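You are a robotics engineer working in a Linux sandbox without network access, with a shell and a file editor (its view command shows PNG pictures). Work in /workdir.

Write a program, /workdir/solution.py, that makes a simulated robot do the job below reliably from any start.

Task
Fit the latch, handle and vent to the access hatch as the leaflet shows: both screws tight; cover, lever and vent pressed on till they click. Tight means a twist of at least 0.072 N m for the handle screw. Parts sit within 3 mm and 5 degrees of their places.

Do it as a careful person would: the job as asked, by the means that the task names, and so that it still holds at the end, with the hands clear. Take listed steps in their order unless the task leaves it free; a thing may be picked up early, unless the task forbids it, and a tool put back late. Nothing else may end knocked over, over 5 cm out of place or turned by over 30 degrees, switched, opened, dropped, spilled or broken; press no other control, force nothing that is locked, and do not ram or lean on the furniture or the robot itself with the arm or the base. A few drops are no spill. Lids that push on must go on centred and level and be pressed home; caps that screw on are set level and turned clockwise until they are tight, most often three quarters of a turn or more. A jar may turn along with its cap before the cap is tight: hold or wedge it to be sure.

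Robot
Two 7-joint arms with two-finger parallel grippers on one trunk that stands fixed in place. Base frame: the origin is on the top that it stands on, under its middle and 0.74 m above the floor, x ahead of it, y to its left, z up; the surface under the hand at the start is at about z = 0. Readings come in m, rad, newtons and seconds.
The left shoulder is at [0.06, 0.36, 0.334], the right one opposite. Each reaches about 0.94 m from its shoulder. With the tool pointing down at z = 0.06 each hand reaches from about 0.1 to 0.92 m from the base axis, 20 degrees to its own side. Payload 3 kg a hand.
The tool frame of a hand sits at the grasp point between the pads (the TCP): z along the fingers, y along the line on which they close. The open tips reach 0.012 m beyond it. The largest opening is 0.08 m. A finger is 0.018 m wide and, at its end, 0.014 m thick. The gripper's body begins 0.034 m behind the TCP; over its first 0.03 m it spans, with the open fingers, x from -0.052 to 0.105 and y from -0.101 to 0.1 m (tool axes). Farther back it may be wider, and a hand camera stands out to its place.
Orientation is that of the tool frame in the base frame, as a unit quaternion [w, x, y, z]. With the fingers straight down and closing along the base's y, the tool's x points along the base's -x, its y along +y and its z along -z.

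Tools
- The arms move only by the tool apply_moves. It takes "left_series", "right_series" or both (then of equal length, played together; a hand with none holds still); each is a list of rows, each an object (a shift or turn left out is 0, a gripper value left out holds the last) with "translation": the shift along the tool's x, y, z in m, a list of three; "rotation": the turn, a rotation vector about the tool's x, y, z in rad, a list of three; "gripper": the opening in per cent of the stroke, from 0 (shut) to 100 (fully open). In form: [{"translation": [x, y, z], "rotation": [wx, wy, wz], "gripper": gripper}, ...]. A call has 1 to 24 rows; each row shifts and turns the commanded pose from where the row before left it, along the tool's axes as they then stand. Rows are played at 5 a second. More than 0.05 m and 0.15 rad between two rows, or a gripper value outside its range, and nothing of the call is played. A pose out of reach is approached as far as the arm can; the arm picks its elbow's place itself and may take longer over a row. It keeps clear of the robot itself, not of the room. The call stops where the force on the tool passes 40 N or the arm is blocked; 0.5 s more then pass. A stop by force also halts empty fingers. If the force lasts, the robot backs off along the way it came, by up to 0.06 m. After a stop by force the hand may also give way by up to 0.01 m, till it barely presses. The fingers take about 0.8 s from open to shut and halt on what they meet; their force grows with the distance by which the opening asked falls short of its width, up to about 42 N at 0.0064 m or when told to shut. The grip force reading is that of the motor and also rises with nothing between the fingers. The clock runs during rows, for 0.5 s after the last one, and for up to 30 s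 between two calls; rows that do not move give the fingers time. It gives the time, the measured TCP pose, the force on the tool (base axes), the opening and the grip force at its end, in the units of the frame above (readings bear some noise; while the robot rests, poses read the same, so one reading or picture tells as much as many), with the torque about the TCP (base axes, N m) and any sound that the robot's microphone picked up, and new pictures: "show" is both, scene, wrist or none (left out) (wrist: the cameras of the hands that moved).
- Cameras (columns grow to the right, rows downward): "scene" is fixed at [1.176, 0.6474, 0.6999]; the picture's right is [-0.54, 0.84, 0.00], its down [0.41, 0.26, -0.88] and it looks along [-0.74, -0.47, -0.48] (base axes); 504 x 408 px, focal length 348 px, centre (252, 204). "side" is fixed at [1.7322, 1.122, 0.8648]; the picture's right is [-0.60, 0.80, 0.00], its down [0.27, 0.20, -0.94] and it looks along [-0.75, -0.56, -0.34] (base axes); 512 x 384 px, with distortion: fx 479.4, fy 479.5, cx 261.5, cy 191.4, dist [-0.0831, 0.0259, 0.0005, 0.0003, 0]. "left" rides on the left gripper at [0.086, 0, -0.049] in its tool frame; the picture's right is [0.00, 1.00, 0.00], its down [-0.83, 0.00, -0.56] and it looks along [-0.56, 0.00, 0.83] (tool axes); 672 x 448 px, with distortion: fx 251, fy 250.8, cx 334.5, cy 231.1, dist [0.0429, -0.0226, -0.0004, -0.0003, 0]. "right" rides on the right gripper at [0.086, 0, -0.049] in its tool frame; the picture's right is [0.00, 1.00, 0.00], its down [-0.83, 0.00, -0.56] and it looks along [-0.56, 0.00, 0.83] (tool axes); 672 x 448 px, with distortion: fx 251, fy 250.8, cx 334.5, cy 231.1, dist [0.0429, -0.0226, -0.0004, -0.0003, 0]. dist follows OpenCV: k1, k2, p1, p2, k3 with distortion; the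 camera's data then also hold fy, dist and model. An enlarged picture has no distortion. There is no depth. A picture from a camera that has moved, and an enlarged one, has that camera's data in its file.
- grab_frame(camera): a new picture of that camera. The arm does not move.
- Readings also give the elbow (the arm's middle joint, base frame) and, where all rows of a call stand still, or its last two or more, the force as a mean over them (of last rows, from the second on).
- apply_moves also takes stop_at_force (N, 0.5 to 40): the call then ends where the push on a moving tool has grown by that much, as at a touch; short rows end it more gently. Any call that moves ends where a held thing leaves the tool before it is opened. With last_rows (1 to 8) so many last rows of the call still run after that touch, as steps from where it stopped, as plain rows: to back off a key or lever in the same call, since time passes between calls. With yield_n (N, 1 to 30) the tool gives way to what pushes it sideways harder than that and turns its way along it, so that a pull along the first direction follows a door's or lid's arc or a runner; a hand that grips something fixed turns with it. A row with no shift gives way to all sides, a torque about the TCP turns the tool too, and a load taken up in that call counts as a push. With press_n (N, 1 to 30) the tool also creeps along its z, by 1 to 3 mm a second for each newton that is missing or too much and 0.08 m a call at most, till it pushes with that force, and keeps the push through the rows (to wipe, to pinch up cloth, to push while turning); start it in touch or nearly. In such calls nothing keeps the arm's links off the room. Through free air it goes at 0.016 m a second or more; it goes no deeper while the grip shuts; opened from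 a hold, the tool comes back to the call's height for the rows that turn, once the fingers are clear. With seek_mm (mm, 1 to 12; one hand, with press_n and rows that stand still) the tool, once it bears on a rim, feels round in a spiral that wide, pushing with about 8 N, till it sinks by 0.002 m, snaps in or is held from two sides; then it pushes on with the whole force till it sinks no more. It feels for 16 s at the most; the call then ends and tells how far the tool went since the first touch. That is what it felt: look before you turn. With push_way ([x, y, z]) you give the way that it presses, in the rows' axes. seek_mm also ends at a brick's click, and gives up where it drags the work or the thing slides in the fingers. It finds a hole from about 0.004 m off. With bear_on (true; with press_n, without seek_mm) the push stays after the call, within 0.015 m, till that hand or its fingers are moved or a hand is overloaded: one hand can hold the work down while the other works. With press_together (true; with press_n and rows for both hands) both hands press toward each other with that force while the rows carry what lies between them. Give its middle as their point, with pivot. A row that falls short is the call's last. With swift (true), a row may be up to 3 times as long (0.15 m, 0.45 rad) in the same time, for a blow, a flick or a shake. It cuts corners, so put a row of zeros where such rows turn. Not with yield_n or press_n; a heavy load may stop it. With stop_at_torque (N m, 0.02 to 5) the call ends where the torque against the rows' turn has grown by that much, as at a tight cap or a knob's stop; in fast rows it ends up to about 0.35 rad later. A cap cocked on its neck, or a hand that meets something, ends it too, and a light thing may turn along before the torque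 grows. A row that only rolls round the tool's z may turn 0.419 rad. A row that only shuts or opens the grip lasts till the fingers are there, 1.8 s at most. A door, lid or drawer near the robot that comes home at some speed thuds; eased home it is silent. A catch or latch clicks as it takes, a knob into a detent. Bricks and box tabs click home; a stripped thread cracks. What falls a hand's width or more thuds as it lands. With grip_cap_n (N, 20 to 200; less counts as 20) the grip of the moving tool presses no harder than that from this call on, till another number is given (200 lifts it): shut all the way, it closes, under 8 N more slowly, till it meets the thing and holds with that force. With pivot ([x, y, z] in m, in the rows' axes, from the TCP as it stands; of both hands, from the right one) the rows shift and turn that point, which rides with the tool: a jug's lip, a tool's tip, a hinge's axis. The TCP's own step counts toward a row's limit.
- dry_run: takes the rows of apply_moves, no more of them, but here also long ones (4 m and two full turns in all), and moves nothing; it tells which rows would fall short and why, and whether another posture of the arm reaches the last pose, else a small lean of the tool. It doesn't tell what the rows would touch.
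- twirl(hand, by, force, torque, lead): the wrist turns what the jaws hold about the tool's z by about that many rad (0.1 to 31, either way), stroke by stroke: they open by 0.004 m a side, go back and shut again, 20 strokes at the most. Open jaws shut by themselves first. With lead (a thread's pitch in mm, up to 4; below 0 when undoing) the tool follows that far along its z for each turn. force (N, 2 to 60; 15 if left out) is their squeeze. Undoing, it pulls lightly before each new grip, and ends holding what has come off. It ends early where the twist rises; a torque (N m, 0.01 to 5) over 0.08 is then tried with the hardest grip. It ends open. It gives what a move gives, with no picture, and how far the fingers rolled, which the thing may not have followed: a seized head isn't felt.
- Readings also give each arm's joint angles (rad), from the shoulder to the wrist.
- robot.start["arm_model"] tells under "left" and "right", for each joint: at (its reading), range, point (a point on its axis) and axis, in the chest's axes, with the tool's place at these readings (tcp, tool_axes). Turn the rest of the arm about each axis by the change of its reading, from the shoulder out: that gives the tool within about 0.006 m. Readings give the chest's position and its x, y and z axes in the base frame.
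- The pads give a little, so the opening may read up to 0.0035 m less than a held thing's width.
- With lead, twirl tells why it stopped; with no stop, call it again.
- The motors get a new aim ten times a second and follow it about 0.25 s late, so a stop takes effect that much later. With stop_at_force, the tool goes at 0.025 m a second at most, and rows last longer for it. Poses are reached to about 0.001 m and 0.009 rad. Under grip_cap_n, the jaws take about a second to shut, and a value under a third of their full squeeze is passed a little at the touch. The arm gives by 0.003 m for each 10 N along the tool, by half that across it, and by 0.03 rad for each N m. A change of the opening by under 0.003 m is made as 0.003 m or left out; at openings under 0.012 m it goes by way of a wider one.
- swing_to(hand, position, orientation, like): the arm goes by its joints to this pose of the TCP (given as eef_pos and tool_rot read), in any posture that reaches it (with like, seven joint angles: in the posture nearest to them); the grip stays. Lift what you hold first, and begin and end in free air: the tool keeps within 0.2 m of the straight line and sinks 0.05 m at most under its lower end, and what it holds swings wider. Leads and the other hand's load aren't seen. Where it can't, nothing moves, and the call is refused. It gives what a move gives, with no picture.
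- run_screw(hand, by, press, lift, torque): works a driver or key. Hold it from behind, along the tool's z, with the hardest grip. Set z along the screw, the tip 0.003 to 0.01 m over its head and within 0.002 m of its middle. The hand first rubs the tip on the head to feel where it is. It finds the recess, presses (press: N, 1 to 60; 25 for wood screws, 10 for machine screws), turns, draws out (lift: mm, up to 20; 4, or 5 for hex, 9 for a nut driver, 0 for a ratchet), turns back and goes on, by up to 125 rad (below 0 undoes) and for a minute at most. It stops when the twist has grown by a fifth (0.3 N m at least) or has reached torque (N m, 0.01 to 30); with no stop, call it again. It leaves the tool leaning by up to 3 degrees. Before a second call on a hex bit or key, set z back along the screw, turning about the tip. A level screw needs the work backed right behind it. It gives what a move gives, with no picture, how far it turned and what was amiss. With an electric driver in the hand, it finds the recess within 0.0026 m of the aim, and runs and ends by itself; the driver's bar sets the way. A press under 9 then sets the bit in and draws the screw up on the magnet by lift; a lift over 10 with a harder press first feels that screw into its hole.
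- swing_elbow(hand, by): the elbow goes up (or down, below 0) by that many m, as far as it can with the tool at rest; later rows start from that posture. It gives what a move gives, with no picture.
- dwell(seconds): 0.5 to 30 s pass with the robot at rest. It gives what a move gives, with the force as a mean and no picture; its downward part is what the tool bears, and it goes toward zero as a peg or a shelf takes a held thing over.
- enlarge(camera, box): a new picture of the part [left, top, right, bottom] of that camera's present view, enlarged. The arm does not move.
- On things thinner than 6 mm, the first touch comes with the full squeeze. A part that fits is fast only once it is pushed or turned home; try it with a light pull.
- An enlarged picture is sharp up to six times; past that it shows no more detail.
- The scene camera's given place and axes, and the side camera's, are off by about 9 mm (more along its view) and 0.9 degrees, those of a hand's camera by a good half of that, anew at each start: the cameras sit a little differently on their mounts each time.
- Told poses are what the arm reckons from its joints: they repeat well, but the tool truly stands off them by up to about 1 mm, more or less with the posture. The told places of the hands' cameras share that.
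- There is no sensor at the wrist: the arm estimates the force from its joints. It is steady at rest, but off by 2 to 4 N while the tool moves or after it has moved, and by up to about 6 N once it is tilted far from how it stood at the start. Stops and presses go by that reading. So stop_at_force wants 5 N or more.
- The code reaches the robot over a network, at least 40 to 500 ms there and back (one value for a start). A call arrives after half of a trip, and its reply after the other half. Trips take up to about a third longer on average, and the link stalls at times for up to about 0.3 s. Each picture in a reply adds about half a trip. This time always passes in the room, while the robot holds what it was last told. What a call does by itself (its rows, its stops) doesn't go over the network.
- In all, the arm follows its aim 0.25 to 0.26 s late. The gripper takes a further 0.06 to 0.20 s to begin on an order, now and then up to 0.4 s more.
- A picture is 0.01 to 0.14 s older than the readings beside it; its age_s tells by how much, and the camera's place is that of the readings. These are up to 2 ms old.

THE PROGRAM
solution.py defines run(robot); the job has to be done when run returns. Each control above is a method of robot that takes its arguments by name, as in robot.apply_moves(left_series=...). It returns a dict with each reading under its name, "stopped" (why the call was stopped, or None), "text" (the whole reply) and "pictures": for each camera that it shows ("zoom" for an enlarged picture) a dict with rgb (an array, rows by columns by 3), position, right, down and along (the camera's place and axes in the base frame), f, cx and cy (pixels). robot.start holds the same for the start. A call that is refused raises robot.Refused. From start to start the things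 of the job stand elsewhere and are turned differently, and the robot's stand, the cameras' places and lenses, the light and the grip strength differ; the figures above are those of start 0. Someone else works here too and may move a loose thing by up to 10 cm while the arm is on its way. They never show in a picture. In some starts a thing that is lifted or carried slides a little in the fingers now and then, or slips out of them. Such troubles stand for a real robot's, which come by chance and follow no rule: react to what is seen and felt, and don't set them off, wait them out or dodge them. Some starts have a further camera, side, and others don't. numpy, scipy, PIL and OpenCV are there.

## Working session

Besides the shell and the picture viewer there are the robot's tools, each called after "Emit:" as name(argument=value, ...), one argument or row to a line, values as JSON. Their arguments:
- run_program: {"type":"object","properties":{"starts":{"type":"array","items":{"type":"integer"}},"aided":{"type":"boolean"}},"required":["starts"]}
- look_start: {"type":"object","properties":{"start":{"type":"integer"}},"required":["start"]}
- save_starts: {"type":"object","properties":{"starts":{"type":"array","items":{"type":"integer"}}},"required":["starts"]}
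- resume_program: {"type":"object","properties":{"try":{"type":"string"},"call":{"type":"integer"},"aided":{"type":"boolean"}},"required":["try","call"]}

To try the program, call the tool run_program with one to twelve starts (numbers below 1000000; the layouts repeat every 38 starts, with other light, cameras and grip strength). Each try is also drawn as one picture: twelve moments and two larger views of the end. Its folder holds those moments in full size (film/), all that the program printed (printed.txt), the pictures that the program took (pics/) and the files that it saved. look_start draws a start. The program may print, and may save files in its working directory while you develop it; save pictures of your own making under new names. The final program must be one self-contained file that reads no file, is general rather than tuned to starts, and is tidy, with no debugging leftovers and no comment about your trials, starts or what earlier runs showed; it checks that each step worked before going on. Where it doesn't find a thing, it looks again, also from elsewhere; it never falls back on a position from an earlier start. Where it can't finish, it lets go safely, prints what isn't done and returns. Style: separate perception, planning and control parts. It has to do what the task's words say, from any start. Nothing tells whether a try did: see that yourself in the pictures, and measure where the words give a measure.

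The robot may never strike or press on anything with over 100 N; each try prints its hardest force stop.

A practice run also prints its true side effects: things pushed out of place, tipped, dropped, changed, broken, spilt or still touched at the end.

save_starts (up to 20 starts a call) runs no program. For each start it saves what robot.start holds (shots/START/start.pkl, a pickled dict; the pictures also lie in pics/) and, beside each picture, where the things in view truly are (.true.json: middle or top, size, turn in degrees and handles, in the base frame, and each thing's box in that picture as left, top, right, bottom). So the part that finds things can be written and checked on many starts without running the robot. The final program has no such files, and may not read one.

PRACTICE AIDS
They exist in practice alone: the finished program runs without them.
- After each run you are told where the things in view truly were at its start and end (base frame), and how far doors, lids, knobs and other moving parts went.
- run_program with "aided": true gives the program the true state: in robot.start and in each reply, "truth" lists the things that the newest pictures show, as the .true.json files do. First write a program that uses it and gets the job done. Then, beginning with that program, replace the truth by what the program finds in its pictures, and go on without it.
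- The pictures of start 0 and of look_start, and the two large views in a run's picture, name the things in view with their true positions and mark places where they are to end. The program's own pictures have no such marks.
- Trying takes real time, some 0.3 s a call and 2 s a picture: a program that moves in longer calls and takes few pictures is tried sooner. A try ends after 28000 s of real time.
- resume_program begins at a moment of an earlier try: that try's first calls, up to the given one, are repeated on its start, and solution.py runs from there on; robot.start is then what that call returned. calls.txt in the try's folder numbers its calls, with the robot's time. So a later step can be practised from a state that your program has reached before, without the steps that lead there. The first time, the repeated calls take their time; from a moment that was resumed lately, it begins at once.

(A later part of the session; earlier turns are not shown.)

```bash
cd /workdir/dev; cat t40.py t41.py; cat data.py; cat ../src/d_kinematics.py
```

```text
from data import *
# why does an access fail?
def why(A,L,limit=400):
    c=collections.Counter(); ex={}
    rows=np.argsort(A.costs)[:limit]
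    for row in rows:
        if A.costs[row]==np.inf: break
        tool=A.tools[row]; e=Space(L.world,L.arm,A.openings[row],None,A.without)
        J=L.arm.postures(tool)
        if not len(J): c['noik']+=1; continue
        J2=J[L.arm.slack(J)>0.1]
        if not len(J2): c['slack']+=1; continue
        g=e.arm_gaps(J2)
        if g.max()<0: c['armgap']+=1; ex['armgap']=max(ex.get('armgap',-9),g.max()); continue
        r=A.reach(row)
        if r: c['ok']+=1; continue
        held=inverse(A.kind.symmetries[A.copy[row]]@A.grasps.poses[A.grasp[row]])
        out=A.way_out(e,tool); over=out and A.way_over(Space(L.world,L.arm,A.grasps.widths[A.grasp[row]],(A.kind,held),A.without),tool)
        if not out: c['noout']+=1
        elif not over: c['noover']+=1
        else:
            k='chain'+''.join('1' if len(e.postures(*ps)[0]) else '0' for ps in([out[-1]],[over[-1]],[*out[::-1],tool],[tool,*over])); c[k]+=1
    return dict(c),ex
if __name__=='__main__':
  for n in (21,6,8):
    w,L,T=full_world(n); w.is_surveyed=True
    print(n,L.side,'bench',show(w.bench))
    if n==21:
        sp=T['spindle']
        for A in itertools.islice(sources(L,sp),2): print(' src',why(A,L))
        print(' seat',why(seat_accesses(L,sp)[0][1],L,150))
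    else:
        d=w.driver; A=Access(L,DRIVER,d.pose,20*MM,[d],-0.08*EZ,wanted=grasps_of(DRIVER).poses[:,2,2]<-0.999); print(len(A.costs),A.costs,why(A,L))
from t40 import *
def detail(space,J):
    arm=space.arm; links=arm.links(J); centres,tools=arm.spheres(links),links[:,7]@arm.tool
    moving,lower,outer=arm.sphere_links>=2,arm.sphere_links<=2,arm.sphere_links>=5
    D=space.obstacles.distances(centres[:,moving])-arm.radii[moving,None]
    own=(np.linalg.norm(centres[:,outer,None]-centres[:,None,arm.sphere_links<=1],axis=-1)-arm.radii[outer,None]-arm.radii[arm.sphere_links<=1])
    in_tool=(centres[:,lower]-tools[:,None,:3,3])@tools[:,:3,:3]; hand=space.hand.distances(in_tool).min(-1)-arm.radii[lower]
    g=space.arm_gaps(J); i=np.argmax(g); s,o=np.unravel_index(np.argmin(D[i]),D[i].shape)
    return 'gap %.0f room %.0f (sphere %d obst %d at %s) own %.0f hand %.0f'%(g[i]/MM,D[i].min()/MM,s,o,(space.obstacles.poses[o,:3,3]*1000).round(),own[i].min()/MM,hand[i].min()/MM), J[i].round(2)
if __name__=='__main__':
  for n in (21,3):
    w,L,T=full_world(n); w.is_surveyed=True
    print(n,'bench',show(w.bench),'shoulder',L.arm.shoulder.round(3),'spindle',show(T['spindle'].pose))
    sp=T['spindle']; e=L.space(0.016,[sp]); top=place_of(sp.pose)+EZ*.027
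    for lean in (0,15,30):
      for yaw in range(0,360,45):
        t=frame(top,downward(yaw*DEG+yaw_of(w.bench),lean*DEG)); J=L.arm.postures(t); J=J[L.arm.slack(J)>0.1]
        print(lean,yaw,'handgap %.0f'%(e.hand_gaps([t])[0]/MM),len(J),*(detail(e,J) if len(J) else ()))
from lay import *
def dirs():
    out={}
    for f in sorted(glob.glob('/workdir/runs/*/data.pkl')):
        d=os.path.dirname(f); out[int(d.split('start')[1])%38]=d
    return out
KEYS='hatch driver latch spindle cassette plate screw0 screw1 cover lever vent'.split()
def load_data(d,mount=True):
    D=load(d+'/data.pkl'); z=sorted(glob.glob(d+'/pics/*_zoom.json')); D['m']=m=D['mount'].copy() if mount else np.eye(4)
    rd=lambda f:dict(json.load(open(f)),rgb=cv2.imread(f[:-4]+'png')[...,::-1])
    P=D['P']=collections.defaultdict(list)
    for (tag,n,side,tool,op),f in zip([p for p in D['pics'] if p[0]!='wide'],z):
        p=Picture(rd(f),m); p.tool=tool; p.in_the_way=hand_shape(op).placed(tool)[:9]; P[tag].append(p)
    for side in('left','right'):
        f=sorted(glob.glob(d+f'/pics/*_{side}.json'))[-1]; P['wide'].append(Picture(rd(f)))
    D['by']={t['name']:t for t in D['truth']}
    return D
def cal_data(s):
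    d=dirs()[s]; D=load_data(d,False); c=load(d+'/cal.pkl'); D['m'][:]=c['mount']; D['dir']=d
    w=D['w']=World(); w.bench=c['bench']; w.things=[Thing('hatch',HATCH,c['hatch']),Thing('driver',DRIVER,w.bench@DRIVER_IN_HOLDER)]
    return D
def set_hand(h,P):
    q=h.space().best_posture(h.joints,P)[0]; x,y,z,ww=Rotation.from_matrix(P[:3,:3]).as_quat(); k=h.side
    h.read({k+'_tool_rot':[ww,x,y,z],k+'_eef_pos':P[:3,3],k+'_joint angles':q,k+'_finger_gap':.08,k+'_wrist_force':[0,0,0]})
def full_world(s,side=None):
    d=dirs()[s]; c=load(d+'/cal.pkl'); F=load(d+'/found.pkl')
    class R: start=load(f'/workdir/shots/{s}/start.pkl')
    w=World(); H={k:Hand(R,k,w) for k in('left','right')}; w.bench=c['bench']
    T=dict(zip(KEYS,w.things)); T['hatch'].pose=c['hatch']; T['driver'].pose=w.bench@DRIVER_IN_HOLDER; T['spindle'].pose=w.bench@SPINDLE_IN_HOLDER
    for n,p in F.items(): T[n].pose=p
    main=side or('left' if abs(yaw_of(w.bench))<.3 else 'right'); o=H['right' if main=='left' else 'left']
    set_hand(o,plan_rest(o)); return w,H[main],T


# ======================================================================================
# Planning: the arms
# ======================================================================================

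def angle_about(axis, a, b):
    """The turn about an axis that takes the vectors a to the vectors b."""
    return np.arctan2(np.cross(a, b) @ axis, np.sum(a * b, -1) - (a @ axis) * (b @ axis))


def angles_about_two(first, second, a, b):
    """Both ways to take a to b by a turn about the second axis and then one about the first.

    The axes are at right angles. Each way comes with the mask of the rows for which it exists.
    """
    along_first, along_second = b @ first, a @ second
    rest = np.sum(a * a, -1) - along_first ** 2 - along_second ** 2
    across = np.sqrt(np.maximum(rest, 0))[:, None] * np.cross(first, second)
    middle = along_first[:, None] * first + along_second[:, None] * second
    return [(angle_about(first, c, b), angle_about(second, a, c), rest > 0)
            for c in (middle + across, middle - across)]


class Arm:
    """Kinematics of one arm, with its links as rows of spheres."""

    def __init__(self, start, side):
        model = start["arm_model"][side]
        chest = frame(start["chest position"], np.array(start["chest axes"]).T)
        self.side = side
        self.low, self.high = np.array(model["range"]).T
        self.axes = unit(np.array(model["axis"]) @ chest[:3, :3].T)
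        self.points = apply(chest, model["point"])
        self.tool = chest @ frame(model["tcp"], Rotation.from_matrix(np.array(model["tool_axes"]).T).as_matrix())
        straight = self.links(-np.array([model["at"]]))[0]
        self.axes = np.array([straight[i + 1, :3, :3] @ self.axes[i] for i in range(7)])
        self.points = np.array([apply(straight[i + 1], self.points[i]) for i in range(7)])
        self.tool = straight[7] @ self.tool
        self.shoulder, self.elbow, self.wrist = shoulder, elbow, wrist = self.points[[1, 3, 5]]
        upper, fore, across = self.axes[2], self.axes[4], self.axes[3]
        flange = apply(self.tool, (0, 0, -0.21))
        spheres = ([(0, shoulder - EZ * d, 0.085) for d in (0.1, 0.2, 0.28)]
                   + [(1, shoulder + self.axes[1] * d, 0.07) for d in (-0.06, 0.06)]
                   + [(2, shoulder + upper * np.sign(upper @ (elbow - shoulder)) * d, 0.068) for d in (0.1, 0.17, 0.24)]
                   + [(3, elbow + across * d, 0.062) for d in (-0.055, 0.055)]
                   + [(5, wrist - fore * np.sign(fore @ (wrist - elbow)) * d, 0.066) for d in (0.3, 0.23, 0.16)]
                   + [(5, wrist - fore * np.sign(fore @ (wrist - elbow)) * d + self.axes[5] * side, 0.056)
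                      for d in (0.09, 0) for side in (-0.07, 0, 0.07)]
                   + [(6, flange + self.tool[:3, 2] * d, 0.052) for d in (-0.035, 0.01)])
        self.sphere_links = np.array([link for link, _, _ in spheres])
        self.sphere_points = np.array([[*point, 1] for _, point, _ in spheres])
        self.radii = np.array([radius for _, _, radius in spheres])

    def links(self, joints):
        """For each posture, the motions of the foot and the seven links from the zero posture."""
        poses = np.tile(np.eye(4), (len(joints), 8, 1, 1))
        for i in range(7):
            step = np.tile(np.eye(4), (len(joints), 1, 1))
            step[:, :3, :3] = rotations(self.axes[i], joints[:, i])
            step[:, :3, 3] = self.points[i] - step[:, :3, :3] @ self.points[i]
            poses[:, i + 1] = poses[:, i] @ step
        return poses

    def forward(self, joints):
        return self.links(np.array([joints]))[0, 7] @ self.tool

    def postures(self, pose, last=None):
        """The elbow-bent postures within the joint ranges that put the tool at the pose."""
        if last is None:
            last = np.arange(self.low[6] + 0.03, self.high[6], 0.06)
        motion = pose @ inverse(self.tool)
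        seen = apply(inverse(motion), self.shoulder) - self.points[6]
        seen = rotations(self.axes[6], last) @ seen + self.points[6] - self.wrist
        upper, fore = self.shoulder - self.elbow, self.wrist - self.elbow
        cosine = (upper @ upper + fore @ fore - np.sum(seen ** 2, -1)) / (
            2 * np.linalg.norm(upper) * np.linalg.norm(fore))
        reached = np.abs(cosine) < 1
        last, seen = last[reached], seen[reached]
        bend = wrap(angle_about(self.axes[3], fore, upper) - np.arccos(cosine[reached]))
        found = [np.zeros((0, 7))]
        wanted = rotations(self.axes[3], -bend) @ upper - fore
        for fifth, sixth, exists in angles_about_two(self.axes[4], self.axes[5], seen, wanted):
            below = (rotations(self.axes[3], bend) @ rotations(self.axes[4], fifth)
                     @ rotations(self.axes[5], sixth) @ rotations(self.axes[6], last))
            above = motion[:3, :3] @ below.transpose(0, 2, 1)
            along = np.tile(self.axes[2], (len(last), 1))
            for first, second, _ in angles_about_two(self.axes[0], self.axes[1], along, above @ self.axes[2]):
                rest = rotations(self.axes[1], -second) @ rotations(self.axes[0], -first) @ above
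                third = angle_about(self.axes[2], self.axes[1], rest @ self.axes[1])
                found.append(np.column_stack([first, second, third, bend, fifth, sixth, last])[exists])
        found = np.vstack(found)
        return found[np.all((found > self.low) & (found < self.high), 1)]

    def spheres(self, links):
        """The centres of the spheres that wrap the arm, for each posture."""
        return np.einsum("nkij,kj->nki", links[:, self.sphere_links, :3], self.sphere_points)

    def slack(self, joints):
        """How far the postures are from the ends of the joint ranges."""
        return np.minimum(joints - self.low, self.high - joints).min(-1)

    def strain(self, joints):
        """A cost for postures near the ends of the ranges, stretched out or twisted round."""
        slack = self.slack(joints)
        near_end = 1.2 * np.maximum(1 - slack / 0.45, 0) ** 2 + 3 * np.maximum(1 - slack / 0.12, 0)
        stretched = np.maximum(1.0 - joints[:, 3], 0)
        twisted_round = np.maximum(np.abs(joints[:, [2, 4]]) - 1.4, 0).sum(1) + 3 * np.maximum(0.1 - joints[:, 5], 0)
        return near_end + 2 * stretched + twisted_round + 0.1 * np.abs(joints[:, [2, 4]]).sum(1)
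```

Emit:
run_program(
  starts=[125,127,130,132,133,135,137,138],
)

```text
start 125: the program ran to its end; ended at 1085 s after 559 calls; force stops 0; side effects: none; picture: runs/034_start125/film.png
truly, at the start (base frame, m): access hatch middle [0.528, 0.11, 0.029], turned -180.0 degrees; tubular latch middle [0.573, 0.315, 0.009], turned -139.0 degrees; spring cassette middle [0.688, 0.207, 0.005], turned -165.0 degrees; inner rose plate middle [0.768, 0.089, 0.005], turned 101.0 degrees; handle screw middle [0.526, 0.232, 0.003], turned -176.0 degrees; handle screw middle [0.461, 0.252, 0.003], turned 163.0 degrees; rose cover middle [0.764, 0.197, 0.008], turned 18.0 degrees; lever handle middle [0.39, 0.339, 0.022], turned 94.0 degrees; round vent middle [0.708, 0.293, 0.011], turned 10.0 degrees; access hatch leaflet middle [0.528, -0.114, 0.203], turned 180.0 degrees; electric cross screwdriver middle [0.293, 0.091, 0.159], turned 180.0 degrees; heating manifold leaflet middle [0.522, -0.331, 0.203], turned 0.0 degrees
truly, at the end (base frame, m): access hatch middle [0.528, 0.111, 0.029], turned 180.0 degrees; tubular latch middle [0.466, 0.18, 0.031], turned -179.0 degrees; square spindle middle [0.466, 0.154, 0.054], turned -179.0 degrees; spring cassette middle [0.466, 0.154, 0.045], turned 150.0 degrees; inner rose plate middle [0.467, 0.154, 0.056], turned 180.0 degrees; rose cover middle [0.466, 0.153, 0.062], turned 90.0 degrees; lever handle middle [0.467, 0.102, 0.091], turned -179.0 degrees; round vent middle [0.59, 0.093, 0.053], turned -20.0 degrees; access hatch leaflet middle [0.528, -0.114, 0.203], turned 180.0 degrees; electric cross screwdriver middle [0.291, 0.092, 0.159], turned 180.0 degrees; trim sleeve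 middle [0.93, 0.07, 0.021], turned -180.0 degrees; flow knob middle [0.93, 0.16, 0.013], turned 180.0 degrees; knob insert middle [0.93, 0.24, 0.008], turned -180.0 degrees; heating manifold leaflet middle [0.522, -0.331, 0.203], turned 0.0 degrees; diverter cartridge middle [1.005, 0.051, 0.034], turned -180.0 degrees; retaining nut middle [1.005, 0.125, 0.007], turned -180.0 degrees
truly, parts that move: way bar (green end pushed in: it drives in; red: o slides from -5 (shut) to 5 (open) mm: 5 at the start, 5 to 5 on the way, 5 at the end; electric cross screwdriver shaft turns from 0 (shut) to 360 (open) degrees: -0 at the start, -4589.2 to -0 on the way, -4589.2 at the end
T fit the second screw: the second screw is 2.1 mm beside its seat, 4.9 mm out of it and
END real 1764 calls 558 t 1084.2

start 127: the program ran to its end; ended at 1267 s after 718 calls; force stops 2, the hardest at 46 N; side effects: none; picture: runs/034_start127/film.png
truly, at the start (base frame, m): access hatch middle [0.6, 0.125, 0.029], turned -178.0 degrees; tubular latch middle [0.665, 0.296, 0.009], turned 180.0 degrees; square spindle middle [0.311, 0.212, 0.04], turned 180.0 degrees; spring cassette middle [0.539, 0.31, 0.005], turned -159.0 degrees; inner rose plate middle [0.787, 0.109, 0.005], turned 69.0 degrees; handle screw middle [0.404, 0.168, 0.003], turned 37.0 degrees; handle screw middle [0.323, 0.156, 0.003], turned -130.0 degrees; rose cover middle [0.76, 0.295, 0.008], turned -177.0 degrees; lever handle middle [0.276, 0.322, 0.01], turned -155.0 degrees; round vent middle [0.788, 0.201, 0.011], turned -19.0 degrees; access hatch leaflet middle [0.578, -0.114, 0.203], turned 180.0 degrees; electric cross screwdriver middle [0.343, 0.091, 0.159], turned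 180.0 degrees; heating manifold leaflet middle [0.572, -0.331, 0.203], turned 0.0 degrees
truly, at the end (base frame, m): access hatch middle [0.709, 0.114, 0.029], turned -164.0 degrees; tubular latch middle [0.631, 0.164, 0.031], turned -164.0 degrees; square spindle middle [0.639, 0.139, 0.054], turned -74.0 degrees; spring cassette middle [0.638, 0.138, 0.045], turned -163.0 degrees; inner rose plate middle [0.638, 0.137, 0.056], turned -164.0 degrees; rose cover middle [0.638, 0.138, 0.062], turned -164.0 degrees; lever handle middle [0.652, 0.089, 0.091], turned -164.0 degrees; round vent middle [0.774, 0.114, 0.053], turned 12.0 degrees; trim sleeve middle [0.98, 0.07, 0.021], turned 180.0 degrees; flow knob middle [0.98, 0.16, 0.013], turned 180.0 degrees; knob insert middle [0.98, 0.24, 0.008], turned 180.0 degrees; access hatch leaflet middle [0.578, -0.114, 0.203], turned 180.0 degrees; retaining nut middle [1.055, 0.125, 0.007], turned 180.0 degrees; diverter cartridge middle [1.055, 0.051, 0.034], turned 180.0 degrees; inlet cap middle [1.115, 0.285, 0.01], turned 180.0 degrees; electric cross screwdriver middle [0.34, 0.089, 0.159], turned -180.0 degrees
truly, parts that move: way bar (green end pushed in: it drives in; red: o slides from -5 (shut) to 5 (open) mm: 5 at the start, 5 to 5 on the way, 5 at the end; electric cross screwdriver shaft turns from 0 (shut) to 360 (open) degrees: -0 at the start, -4655.4 to -0 on the way, -4655.4 at the end
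T fit the first screw: the fingers missed the first screw.
T fit the second screw: the arm did not get to where it was sent.
T fit the second screw: the arm did not get to where it was sent.
T fit the second screw: the arm did not get to where it was sent.
T fit the lever: the lever is not where it was.
END real 2022 calls 706 t 1266.7

start 130: the program ran to its end; ended at 1410 s after 789 calls; force stops 0; side effects: none; picture: runs/034_start130/film.png
truly, at the start (base frame, m): access hatch middle [0.522, -0.507, 0.029], turned 135.0 degrees; tubular latch middle [0.633, -0.681, 0.009], turned -116.0 degrees; square spindle middle [0.405, -0.247, 0.04], turned 135.0 degrees; spring cassette middle [0.594, -0.309, 0.005], turned 37.0 degrees; inner rose plate middle [0.691, -0.39, 0.005], turned -164.0 degrees; handle screw middle [0.46, -0.231, 0.003], turned -146.0 degrees; handle screw middle [0.546, -0.339, 0.003], turned 128.0 degrees; rose cover middle [0.748, -0.506, 0.008], turned 144.0 degrees; lever handle middle [0.371, -0.279, 0.01], turned 134.0 degrees; round vent middle [0.764, -0.642, 0.011], turned 59.0 degrees; access hatch leaflet middle [0.364, -0.666, 0.203], turned 135.0 degrees; electric cross screwdriver middle [0.342, -0.355, 0.159], turned 135.0 degrees; way bar (green end pushed in: it drives in; red: o middle [0.346, -0.352, 0.108], slid to 0.005 (shut -0.005, open 0.005); electric cross screwdriver shaft middle [0.342, -0.355, 0.055], turned to -0.0 degrees (shut 0.0, open 360.0); heating manifold leaflet middle [0.206, -0.815, 0.203], turned -45.0 degrees
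truly, at the end (base frame, m): access hatch middle [0.522, -0.507, 0.029], turned 135.0 degrees; tubular latch middle [0.526, -0.415, 0.031], turned 135.0 degrees; square spindle middle [0.609, -0.513, 0.058], turned 45.0 degrees; spring cassette middle [0.594, -0.309, 0.005], turned 37.0 degrees; inner rose plate middle [0.691, -0.39, 0.005], turned -164.0 degrees; handle screw middle [0.546, -0.339, 0.003], turned 128.0 degrees; rose cover middle [0.748, -0.506, 0.008], turned 144.0 degrees; lever handle middle [0.371, -0.279, 0.01], turned 134.0 degrees; round vent middle [0.764, -0.642, 0.011], turned 59.0 degrees; access hatch leaflet middle [0.364, -0.666, 0.203], turned 135.0 degrees; electric cross screwdriver middle [0.342, -0.355, 0.159], turned 135.0 degrees; flow knob middle [0.842, -0.756, 0.013], turned 135.0 degrees; knob insert middle [0.898, -0.7, 0.008], turned 135.0 degrees; trim sleeve middle [0.778, -0.82, 0.021], turned 135.0 degrees; retaining nut middle [0.87, -0.834, 0.007], turned 135.0 degrees; diverter cartridge middle [0.818, -0.886, 0.034], turned 135.0 degrees
truly, parts that move: way bar (green end pushed in: it drives in; red: o slides from -5 (shut) to 5 (open) mm: 5 at the start, 5 to 5 on the way, 5 at the end; electric cross screwdriver shaft turns from 0 (shut) to 360 (open) degrees: -0 at the start, -0 to -0 on the way, -0 at the end
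T fit the spindle: the spindle slipped out of the fingers.
T fit the spindle: the spindle does not go into its seat.
T fit the spindle: the spindle could not be got into the right grip.
T fit the spindle: the spindle slipped out of the fingers.
T fit the spindle: the spindle could not be got into the right grip.
T fit the spindle: the spindle slipped out of the fingers.
T fit the spindle: the spindle could not be got into the right grip.
GAVE UP fit the spindle
END real 2008 calls 789 t 1410.2

start 132: the program ran to its end; ended at 852 s after 538 calls; force stops 0; side effects: none; picture: runs/034_start132/film.png
truly, at the start (base frame, m): access hatch middle [0.528, 0.16, 0.029], turned 180.0 degrees; tubular latch middle [0.43, 0.345, 0.009], turned -169.0 degrees; square spindle middle [0.261, 0.262, 0.04], turned 180.0 degrees; spring cassette middle [0.651, 0.351, 0.005], turned -166.0 degrees; inner rose plate middle [0.7, 0.26, 0.005], turned 170.0 degrees; handle screw middle [0.631, 0.301, 0.003], turned 75.0 degrees; handle screw middle [0.282, 0.21, 0.003], turned -170.0 degrees; rose cover middle [0.784, 0.171, 0.008], turned 52.0 degrees; lever handle middle [0.323, 0.32, 0.019], turned -81.0 degrees; round vent middle [0.697, 0.157, 0.011], turned -177.0 degrees; access hatch leaflet middle [0.528, -0.064, 0.203], turned 180.0 degrees; heating manifold leaflet middle [0.522, -0.281, 0.203], turned 0.0 degrees; electric cross screwdriver middle [0.293, 0.141, 0.159], turned 180.0 degrees; trim sleeve middle [0.93, 0.12, 0.021], turned 180.0 degrees
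truly, at the end (base frame, m): access hatch middle [0.528, 0.161, 0.029], turned -180.0 degrees; tubular latch middle [0.467, 0.23, 0.031], turned -180.0 degrees; square spindle middle [0.467, 0.204, 0.054], turned 180.0 degrees; spring cassette middle [0.467, 0.204, 0.045], turned 169.0 degrees; inner rose plate middle [0.466, 0.203, 0.056], turned 179.0 degrees; rose cover middle [0.466, 0.203, 0.062], turned 89.0 degrees; lever handle middle [0.465, 0.152, 0.091], turned 179.0 degrees; round vent middle [0.59, 0.144, 0.053], turned -173.0 degrees; access hatch leaflet middle [0.528, -0.064, 0.203], turned 180.0 degrees; electric cross screwdriver middle [0.294, 0.141, 0.159], turned -180.0 degrees; trim sleeve middle [0.93, 0.12, 0.021], turned 180.0 degrees; flow knob middle [0.93, 0.21, 0.013], turned 180.0 degrees; knob insert middle [0.93, 0.29, 0.008], turned 180.0 degrees; diverter cartridge middle [1.005, 0.101, 0.034], turned 180.0 degrees; retaining nut middle [1.005, 0.175, 0.007], turned 180.0 degrees; heating manifold leaflet middle [0.522, -0.281, 0.203], turned 0.0 degrees
truly, parts that move: way bar (green end pushed in: it drives in; red: o slides from -5 (shut) to 5 (open) mm: 5 at the start, 5 to 5 on the way, 5 at the end; electric cross screwdriver shaft turns from 0 (shut) to 360 (open) degrees: -0 at the start, -4630.2 to -0 on the way, -4630.2 at the end
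END real 1485 calls 535 t 851.5

start 133: the program ran to its end; ended at 771 s after 464 calls; force stops 0; side effects: none; picture: runs/034_start133/film.png
truly, at the start (base frame, m): access hatch middle [0.521, 0.105, 0.029], turned -178.0 degrees; tubular latch middle [0.522, 0.255, 0.009], turned -95.0 degrees; square spindle middle [0.261, 0.212, 0.04], turned 180.0 degrees; spring cassette middle [0.785, 0.196, 0.005], turned -30.0 degrees; inner rose plate middle [0.775, 0.275, 0.005], turned 133.0 degrees; handle screw middle [0.473, 0.323, 0.003], turned 131.0 degrees; handle screw middle [0.439, 0.261, 0.003], turned -54.0 degrees; rose cover middle [0.675, 0.268, 0.008], turned 149.0 degrees; lever handle middle [0.234, 0.155, 0.01], turned -179.0 degrees; round vent middle [0.731, 0.107, 0.011], turned -54.0 degrees; access hatch leaflet middle [0.528, -0.114, 0.203], turned 180.0 degrees; heating manifold leaflet middle [0.522, -0.331, 0.203], turned 0.0 degrees; electric cross screwdriver middle [0.293, 0.091, 0.159], turned 180.0 degrees; way bar (green end pushed in: it drives in; red: o middle [0.293, 0.096, 0.108], slid to 0.005 (shut -0.005, open 0.005); electric cross screwdriver shaft middle [0.293, 0.09, 0.055], turned to -0.0 degrees (shut 0.0, open 360.0); trim sleeve middle [0.93, 0.07, 0.021], turned -180.0 degrees
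truly, at the end (base frame, m): access hatch middle [0.522, 0.106, 0.029], turned -179.0 degrees; tubular latch middle [0.459, 0.173, 0.031], turned -179.0 degrees; square spindle middle [0.46, 0.148, 0.054], turned -179.0 degrees; spring cassette middle [0.46, 0.148, 0.045], turned -56.0 degrees; inner rose plate middle [0.46, 0.147, 0.056], turned 2.0 degrees; rose cover middle [0.459, 0.147, 0.062], turned 91.0 degrees; lever handle middle [0.46, 0.096, 0.091], turned -179.0 degrees; round vent middle [0.584, 0.089, 0.053], turned -67.0 degrees; access hatch leaflet middle [0.528, -0.114, 0.203], turned 180.0 degrees; electric cross screwdriver middle [0.292, 0.091, 0.159], turned 180.0 degrees; trim sleeve middle [0.93, 0.07, 0.021], turned -180.0 degrees; flow knob middle [0.93, 0.16, 0.013], turned 180.0 degrees; knob insert middle [0.93, 0.24, 0.008], turned -180.0 degrees; heating manifold leaflet middle [0.522, -0.331, 0.203], turned 0.0 degrees; diverter cartridge middle [1.005, 0.051, 0.034], turned -180.0 degrees; retaining nut middle [1.005, 0.125, 0.007], turned -180.0 degrees
truly, parts that move: way bar (green end pushed in: it drives in; red: o slides from -5 (shut) to 5 (open) mm: 5 at the start, 5 to 5 on the way, 5 at the end; electric cross screwdriver shaft turns from 0 (shut) to 360 (open) degrees: -0 at the start, -4651.4 to -0 on the way, -4651.4 at the end
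END real 1342 calls 462 t 771.3

start 135: the program ran to its end; ended at 589 s after 316 calls; force stops 0; side effects: none; picture: runs/034_start135/film.png
truly, at the start (base frame, m): access hatch middle [0.483, 0.109, 0.029], turned 177.0 degrees; tubular latch middle [0.513, 0.259, 0.009], turned -90.0 degrees; square spindle middle [0.211, 0.212, 0.04], turned 180.0 degrees; spring cassette middle [0.409, 0.267, 0.005], turned 118.0 degrees; inner rose plate middle [0.714, 0.142, 0.005], turned -23.0 degrees; handle screw middle [0.356, 0.33, 0.003], turned -155.0 degrees; handle screw middle [0.53, 0.316, 0.003], turned 21.0 degrees; rose cover middle [0.7, 0.247, 0.008], turned 173.0 degrees; lever handle middle [0.199, 0.166, 0.01], turned 175.0 degrees; round vent middle [0.797, 0.231, 0.011], turned -61.0 degrees; access hatch leaflet middle [0.478, -0.118, 0.203], turned 179.0 degrees; electric cross screwdriver middle [0.243, 0.091, 0.159], turned 180.0 degrees; heating manifold leaflet middle [0.472, -0.331, 0.203], turned 0.0 degrees
truly, at the end (base frame, m): access hatch middle [0.483, 0.109, 0.029], turned 177.0 degrees; tubular latch middle [0.424, 0.18, 0.031], turned 177.0 degrees; square spindle middle [0.211, 0.212, 0.04], turned 180.0 degrees; spring cassette middle [0.409, 0.267, 0.005], turned 118.0 degrees; inner rose plate middle [0.714, 0.142, 0.005], turned -23.0 degrees; rose cover middle [0.7, 0.247, 0.008], turned 173.0 degrees; lever handle middle [0.199, 0.166, 0.01], turned 175.0 degrees; round vent middle [0.797, 0.231, 0.011], turned -61.0 degrees; electric cross screwdriver middle [0.243, 0.091, 0.159], turned 180.0 degrees; access hatch leaflet middle [0.478, -0.118, 0.203], turned 179.0 degrees; heating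 manifold leaflet middle [0.472, -0.331, 0.203], turned 0.0 degrees
truly, parts that move: way bar (green end pushed in: it drives in; red: o slides from -5 (shut) to 5 (open) mm: 5 at the start, 5 to 5 on the way, 5 at the end; electric cross screwdriver shaft turns from 0 (shut) to 360 (open) degrees: -0 at the start, -0 to -0 on the way, -0 at the end
T fit the spindle: the arm did not get to where it was sent.
T fit the spindle: the arm did not get to where it was sent.
T fit the spindle: the arm did not get to where it was sent.
T fit the spindle: the arm did not get to where it was sent.
T fit the spindle: the arm did not get to where it was sent.
T fit the spindle: the arm did not get to where it was sent.
T fit the spindle: the arm did not get to where it was sent.
GAVE UP fit the spindle
END real 856 calls 270 t 588.7

start 137: the program ran to its end; ended at 1097 s after 658 calls; force stops 0; side effects: none; picture: runs/034_start137/film.png
truly, at the start (base frame, m): access hatch middle [0.506, 0.084, 0.029], turned 10.0 degrees; tubular latch middle [0.628, 0.258, 0.009], turned -86.0 degrees; square spindle middle [0.261, 0.212, 0.04], turned 180.0 degrees; spring cassette middle [0.664, 0.327, 0.005], turned 166.0 degrees; inner rose plate middle [0.721, 0.076, 0.005], turned 135.0 degrees; handle screw middle [0.546, 0.222, 0.003], turned 61.0 degrees; handle screw middle [0.405, 0.249, 0.003], turned -172.0 degrees; rose cover middle [0.47, 0.276, 0.008], turned 29.0 degrees; lever handle middle [0.253, 0.285, 0.018], turned -109.0 degrees; round vent middle [0.769, 0.19, 0.011], turned -126.0 degrees; access hatch leaflet middle [0.528, -0.114, 0.203], turned 180.0 degrees; electric cross screwdriver middle [0.293, 0.091, 0.159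], turned 180.0 degrees; way bar (green end pushed in: it drives in; red: o middle [0.293, 0.096, 0.108], slid to 0.005 (shut -0.005, open 0.005); heating manifold leaflet middle [0.522, -0.331, 0.203], turned 0.0 degrees
truly, at the end (base frame, m): access hatch middle [0.503, 0.15, 0.029], turned 51.0 degrees; tubular latch middle [0.596, 0.154, 0.031], turned 50.0 degrees; square spindle middle [0.576, 0.171, 0.054], turned 140.0 degrees; spring cassette middle [0.576, 0.171, 0.045], turned 139.0 degrees; inner rose plate middle [0.575, 0.171, 0.056], turned 51.0 degrees; rose cover middle [0.576, 0.171, 0.062], turned -39.0 degrees; lever handle middle [0.536, 0.203, 0.091], turned 51.0 degrees; round vent middle [0.451, 0.113, 0.053], turned -170.0 degrees; electric cross screwdriver middle [0.293, 0.092, 0.159], turned 180.0 degrees; access hatch leaflet middle [0.528, -0.114, 0.203], turned 180.0 degrees; heating manifold leaflet middle [0.522, -0.331, 0.203], turned 0.0 degrees
truly, parts that move: way bar (green end pushed in: it drives in; red: o slides from -5 (shut) to 5 (open) mm: 5 at the start, 5 to 5 on the way, 5 at the end; electric cross screwdriver shaft turns from 0 (shut) to 360 (open) degrees: -0 at the start, -4579.3 to -0 on the way, -4579.3 at the end
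T fit the latch: the latch slipped out of the fingers.
T fit the rose plate: the plate slipped out of the fingers.
T fit the vent: the vent slipped out of the fingers.
END real 1754 calls 655 t 1097.0

start 138: the program ran to its end; ended at 1293 s after 707 calls; force stops 0; side effects: none; picture: runs/034_start138/film.png
truly, at the start (base frame, m): access hatch middle [0.544, 0.105, 0.029], turned -178.0 degrees; tubular latch middle [0.535, 0.266, 0.009], turned -94.0 degrees; square spindle middle [0.261, 0.212, 0.04], turned 180.0 degrees; spring cassette middle [0.614, 0.326, 0.005], turned -43.0 degrees; inner rose plate middle [0.799, 0.207, 0.005], turned 98.0 degrees; handle screw middle [0.362, 0.17, 0.003], turned -138.0 degrees; rose cover middle [0.739, 0.307, 0.008], turned -49.0 degrees; lever handle middle [0.365, 0.27, 0.01], turned 172.0 degrees; round vent middle [0.771, 0.008, 0.011], turned 56.0 degrees; access hatch leaflet middle [0.528, -0.114, 0.203], turned 180.0 degrees; electric cross screwdriver middle [0.293, 0.091, 0.159], turned 180.0 degrees; heating manifold leaflet middle [0.522, -0.331, 0.203], turned 0.0 degrees
truly, at the end (base frame, m): access hatch middle [0.586, 0.132, 0.029], turned -177.0 degrees; tubular latch middle [0.521, 0.197, 0.031], turned -177.0 degrees; square spindle middle [0.523, 0.172, 0.054], turned -177.0 degrees; spring cassette middle [0.522, 0.172, 0.045], turned -70.0 degrees; inner rose plate middle [0.522, 0.172, 0.057], turned -177.0 degrees; rose cover middle [0.739, 0.307, 0.008], turned -49.0 degrees; lever handle middle [0.365, 0.27, 0.01], turned 172.0 degrees; round vent middle [0.771, 0.008, 0.011], turned 56.0 degrees; trim sleeve middle [0.93, 0.07, 0.021], turned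 180.0 degrees; flow knob middle [0.93, 0.16, 0.013], turned 180.0 degrees; access hatch leaflet middle [0.528, -0.114, 0.203], turned 180.0 degrees; diverter cartridge middle [1.005, 0.051, 0.034], turned 180.0 degrees; knob insert middle [0.93, 0.24, 0.008], turned 180.0 degrees; retaining nut middle [1.005, 0.125, 0.007], turned 180.0 degrees; inlet cap middle [1.065, 0.285, 0.01], turned 180.0 degrees; heating manifold leaflet middle [0.522, -0.331, 0.203], turned 0.0 degrees
truly, parts that move: way bar (green end pushed in: it drives in; red: o slides from -5 (shut) to 5 (open) mm: 5 at the start, 5 to 5 on the way, 5 at the end; electric cross screwdriver shaft turns from 0 (shut) to 360 (open) degrees: -0 at the start, -0 to -0 on the way, -0 at the end
T fit the spindle: the spindle slipped out of the fingers.
T fit the cassette: the cassette is 0.8 mm beside its seat, 6.5 mm out of it and 13 degr
T fit the cassette: the cassette is 0.6 mm beside its seat, 7.1 mm out of it and 15 degr
T fit the rose plate: the plate slipped out of the fingers.
T fit the first screw: the first screw does not sit in the fingers as it should.
T fit the first screw: the screw slipped out of the fingers.
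T fit the first screw: the first screw was not found.
T fit the first screw: the first screw was not found.
T fit the first screw: the hand can't get at the first screw.
T fit the first screw: the first screw was not found.
T fit the first screw: the hand can't get at the first screw.
GAVE UP fit the first screw
END real 1790 calls 704 t 1292.8
```

```bash
cd /workdir; cat dev/o1 dev/o2 | sort -n | cut -c1-260; awk '/STEP 2/,0' runs/034_start135/log.txt | cut -c1-330 | head -24
```

```text
0 spi:22/22 ros:30/30 (fir:7/7) fir:46/37 way:second screw HATCH [90. -0.] 0 (sec:7/8) sec:46/38 (lev:1/0) <45/45> lev:0/0 68s
1 (lat:8/8) spi:23/22 (fir:1/1) fir:46/37 (sec:0/0) sec:46/37 (lev:7/7) <45/45> lev:0/0 54s
2 park latch [520, -30] park cassette [535, 60] HATCH [15. 60.] 75 spi:23/23 (fir:8/7) fir:46/38 (sec:38/38) sec:46/38 (lev:30/30) <45/45> lev:0/0 83s
3 park latch [520, 15] HATCH [ 45. 120.] 15 spi:22/23 way:first screw HATCH [  0. -30.] 0 (fir:1/1) fir:46/38 way:second screw [no way 0] FAIL second screw 86s
4 (fir:8/7) fir:46/37 (sec:16/16) sec:46/37 (lev:7/8) <45/45> lev:0/0 145s
5 (fir:1/1) fir:46/37 way:second screw HATCH [60.  0.] 0 (sec:8/8) sec:46/38 (lev:10/8) <45/45> lev:0/0 way:vent HATCH [-15.  30.] 15 191s
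6 spi:23/22 (fir:1/1) fir:46/37 (sec:0/0) sec:46/37 (lev:8/15) <30/60> lev:7/8 ven:23/22 82s
7 spi:23/22 way:cassette HATCH [-0. 45.] 30 cas:30/30 (fir:1/1) fir:46/37 (sec:8/8) sec:46/37 (lev:8/7) <30/60> lev:0/0 138s
8 spi:22/23 (fir:1/1) fir:46/37 (sec:31/31) sec:46/37 <45/45> lev:7/8 76s
9 spi:22/22 (fir:1/1) fir:46/37 (sec:7/7) sec:46/37 lev:23/23 58s
10 spi:22/23 (fir:0/0) fir:46/38 (sec:8/8) sec:46/38 (lev:16/8) <45/45> lev:0/0 90s
11 spi:23/23 (fir:8/7) fir:46/38 (sec:31/31) sec:46/38 (lev:37/52) <30/60> lev:0/0 101s
12 spi:23/22 (fir:7/7) fir:46/37 (sec:7/7) sec:46/37 lev:22/23 76s
13 way:first screw park vent [520, 135] HATCH [45. -0.] 0 (fir:22/22) fir:46/37 (sec:31/31) sec:46/37 <36/52> lev:0/0 ven:23/22 105s
14 spi:22/23 (fir:1/1) fir:46/38 (sec:1/1) sec:46/38 (lev:21/15) <45/45> lev:0/0 103s
15 park latch [520, 45] HATCH [-30.  90.] 30 spi:22/22 ros:44/45 (fir:22/22) fir:46/37 way:second screw [no way 17] FAIL second screw 125s
16 (lat:7/8) spi:23/22 (fir:7/8) fir:46/37 (sec:8/8) sec:46/37 (lev:31/30) <30/60> lev:7/7 137s
17 spi:23/22 (fir:23/23) fir:46/37 (sec:8/8) sec:46/37 (lev:2/0) <45/45> lev:7/8 99s
18 spi:22/22 (fir:16/16) fir:46/37 (sec:8/8) sec:46/37 (lev:13/22) <45/45> lev:0/0 104s
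19 spi:23/23 (fir:1/1) fir:46/38 (sec:1/1) sec:46/37 (lev:15/15) <45/45> lev:0/0 70s
20 [no hatch move] 4s
21 spi:22/23 (fir:1/1) fir:46/38 (sec:1/1) sec:46/38 (lev:15/15) <45/45> lev:0/0 104s
22 spi:23/23 (fir:8/8) fir:46/38 (sec:7/7) sec:46/38 way:lever [no way 1] FAIL lever 53s
23 park latch [505, 210] park first screw [535, 0] park rose cover [400, 165] HATCH [ 0. 75.] 45 spi:23/22 (fir:15/0) fir:46/38 (sec:7/7) sec:46/38 (lev:27/0) <45/45> lev:0/0 107s
24 spi:23/23 way:first screw HATCH [45. 15.] 0 (fir:8/8) fir:46/38 (sec:7/7) sec:46/38 (lev:14/15) <45/45> lev:0/0 way:vent HATCH [-15.  30.] 15 ven:30/30 129s
25 spi:23/23 (fir:29/29) fir:46/38 (sec:29/29) sec:46/38 (lev:23/0) <30/60> lev:0/0 95s
26 spi:22/23 (fir:14/14) fir:46/38 way:second screw HATCH [45. -0.] 0 (sec:37/37) sec:46/38 <24/45> lev:7/8 93s
27 spi:22/23 (fir:7/8) fir:46/38 (sec:16/16) sec:46/38 lev:2/7 69s
28 spi:22/23 (fir:1/1) fir:46/38 way:second screw HATCH [45.  0.] 0 (sec:22/22) sec:46/38 <14/60> lev:0/0 115s
29 spi:23/23 way:first screw HATCH [60. -0.] 0 (fir:8/7) fir:46/38 (sec:1/1) sec:46/37 <24/7> lev:0/0 95s
30 spi:23/22 (fir:1/1) fir:46/37 (sec:14/14) sec:46/37 <38/53> lev:0/0 82s
31 spi:22/23 (fir:1/1) fir:46/38 (sec:2/2) sec:46/38 way:lever [no way 0] FAIL lever 59s
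32 spi:22/23 ros:23/23 (fir:14/14) fir:46/38 (sec:1/1) sec:46/38 (lev:10/7) <45/45> lev:0/0 90s
33 spi:23/23 (fir:0/0) fir:46/38 (sec:31/31) sec:46/37 (lev:24/22) <45/45> lev:0/0 74s
34 spi:22/23 (fir:1/1) fir:46/38 (sec:1/1) sec:46/38 (lev:22/23) <45/45> lev:0/0 82s
35 spi:23/23 ros:30/30 (fir:8/7) fir:46/38 (sec:8/8) sec:46/38 (lev:7/8) <45/45> lev:0/0 67s
36 (fir:7/7) fir:46/38 way:second screw HATCH [30. -0.] 0 (sec:16/16) sec:46/38 lev:7/8 ven:22/22 66s
37 spi:22/23 way:cassette park lever [235, 210] HATCH [-30.   0.] 0 (cas:38/38) (fir:7/8) fir:46/38 (sec:23/23) sec:46/38 <45/45> lev:0/0 100s
STEP 2 fit the spindle real 244
REFUSED swing_to {'hand': '', 'position': [0.199, 0.241, 0.122], 'orientation': [0.0, 0.556, 0.831, 0.0], 'like': [1.855, -0.204, -0.97, 2.889, 2.702, -0.403, -3.018]} from [-0.175, -0.047, 0.529, 2.857, 0.065, 0.326, -0.492] [0.3982, 0.2422, 0.109] it found no way there; nothing moved
REFUSED swing_to {'hand': '', 'position': [0.199, 0.241, 0.122], 'orientation': [0.0, 0.556, 0.831, 0.0], 'like': [1.855, -0.204, -0.97, 2.889, 2.702, -0.403, -3.018]} from [0.778, -0.127, -0.166, 2.876, 1.36, -0.026, -1.733] [0.4049, 0.2237, 0.1503] it found no way there; nothing moved
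  #76 t141 REPLY  left hand out of reach, approached as far as the arm can: row 12 (row 12: the arm would meet the robot's body; short by 0.013 m and 0.035 rad) z 122.6 F [0.3 -0.5 -1.9]
REFUSED swing_to {'hand': '', 'position': [0.221, 0.202, 0.214], 'orientation': [-0.097, 0.381, 0.919, 0.04], 'like': [1.834, -1.542, -1.164, 2.939, -1.004, 1.757, 0.882]} from [1.883, -1.433, -1.014, 2.862, -0.84, 1.717, 0.873] [0.2217, 0.1865, 0.2557] it found no way there; nothing moved
REFUSED swing_to {'hand': '', 'position': [0.221, 0.202, 0.214], 'orientation': [-0.097, 0.381, 0.919, 0.04], 'like': [1.834, -1.542, -1.164, 2.939, -1.004, 1.757, 0.882]} from [1.826, -1.436, -1.07, 2.908, -0.897, 1.691, 0.84] [0.2236, 0.1952, 0.2342] it found no way there; nothing moved
  #86 t166 10 confirm spindle s0.80 sh0.78 d [-0.1 0.2 0.4][0.1 0.2 -1.6]
  #86 t166 TAKE spindle lean 22 open 32 nudged tcp [0.0 1.1 29.8]
REFUSED swing_to {'hand': '', 'position': [0.212, 0.213, 0.11], 'orientation': [-0.157, -0.586, 0.787, -0.115], 'like': [1.957, -0.551, -1.404, 2.891, 2.541, -0.294, -0.738]} from [0.674, -0.251, -0.367, 2.889, 0.424, 0.571, -0.086] [0.3664, 0.2251, 0.1501] it found no way there; nothing moved
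REFUSED swing_to {'hand': '', 'position': [0.212, 0.213, 0.11], 'orientation': [-0.157, -0.586, 0.787, -0.115], 'like': [1.957, -0.551, -1.404, 2.891, 2.541, -0.294, -0.738]} from [1.26, -0.379, -0.831, 2.889, 1.511, 0.168, -0.429] [0.3935, 0.2008, 0.1702] it found no way there; nothing moved
  #89 t182 REPLY  left hand out of reach, approached as far as the arm can: row 12 (row 12: the arm would meet the robot's body; short by 0.015 m and 0.052 rad) z 111.9 F [0.3 -0.1 -1.2]
Trouble while trying to fit the spindle: the arm did not get to where it was sent.
  #93 t189 11 locate_hatch hatch s0.92 sh1.00 d [0.3 0.2 0.0][0.0 -0.0 0.0]
REFUSED swing_to {'hand': '', 'position': [0.182, 0.224, 0.122], 'orientation': [0.0, 0.195, 0.981, 0.0], 'like': [1.963, -0.2, -0.949, 2.889, 2.717, -0.402, -2.118]} from [1.511, -0.696, -0.541, 3.004, 2.253, -0.431, -1.847] [0.2498, 0.1947, 0.1982] it found no way there; nothing moved
REFUSED swing_to {'hand': '', 'position': [0.182, 0.224, 0.122], 'orientation': [0.0, 0.195, 0.981, 0.0], 'like': [1.963, -0.2, -0.949, 2.889, 2.717, -0.402, -2.118]} from [1.761, -0.471, -0.756, 2.96, 2.433, -0.426, -1.916] [0.2058, 0.207, 0.1504] it found no way there; nothing moved
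REFUSED swing_to {'hand': '', 'position': [0.211, 0.244, 0.122], 'orientation': [0.0, 0.707, 0.707, 0.0], 'like': [2.008, -0.272, -1.126, 2.891, 2.537, -0.44, -3.258]} from [1.977, -0.206, -0.958, 2.892, 2.697, -0.403, -2.086] [0.1822, 0.2241, 0.1223] it found no way there; nothing moved
REFUSED swing_to {'hand': '', 'position': [0.197, 0.234, 0.123], 'orientation': [0.001, 0.47, 0.883, -0.0], 'like': [1.992, -0.239, -1.042, 2.892, 2.617, -0.421, -2.672]} from [1.977, -0.206, -0.958, 2.892, 2.697, -0.403, -2.086] [0.1822, 0.2241, 0.1223] it found no way there; nothing moved
  #99 t200 REPLY  left hand out of reach, approached as far as the arm can: row 3 (row 3: the arm would meet the robot's body; short by 0.003 m and 0.105 rad) z 122.2 F [-0.4 -1.1 -0.7]
REFUSED swing_to {'hand': '', 'position': [0.199, 0.241, 0.122], 'orientation': [0.0, 0.556, 0.831, 0.0], 'like': [1.848, -0.205, -0.964, 2.89, 2.702, -0.405, -3.018]} from [1.97, -0.209, -0.974, 2.89, 2.686, -0.405, -2.258] [0.1866, 0.2267, 0.1222] it found no way there; nothing moved
REFUSED swing_to {'hand': '', 'position': [0.193, 0.234, 0.122], 'orientation': [0.001, 0.418, 0.909, 0.0], 'like': [1.909, -0.207, -0.969, 2.89, 2.694, -0.405, -2.638]} from [1.97, -0.209, -0.974, 2.89, 2.686, -0.405, -2.258] [0.1866, 0.2267, 0.1222] it found no way there; nothing moved
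  #100 t201 REPLY  left hand out of reach, approached as far as the arm can: row 1 (row 1: the arm would meet the robot's body; short by 0.002 m and 0.052 rad) z 122.2 F [-0.4 -1.1 -0.7]
  #103 t211 12 confirm spindle s0.85 sh0.80 d [-0.0 0.1 0.3][-0.0 0.0 -1.1]
  #103 t211 TAKE spindle lean 22 open 32 nudged tcp [0.0 1.1 29.8]
REFUSED swing_to {'hand': '', 'position': [0.212, 0.213, 0.11], 'orientation': [-0.158, -0.578, 0.792, -0.113], 'like': [1.965, -0.578, -1.394, 2.898, 2.477, -0.312, -0.678]} from [2.108, -0.161, -1.347, 2.786, 2.751, -0.417, 1.909] [0.234, 0.2345, 0.122] it found no way there; nothing moved
```

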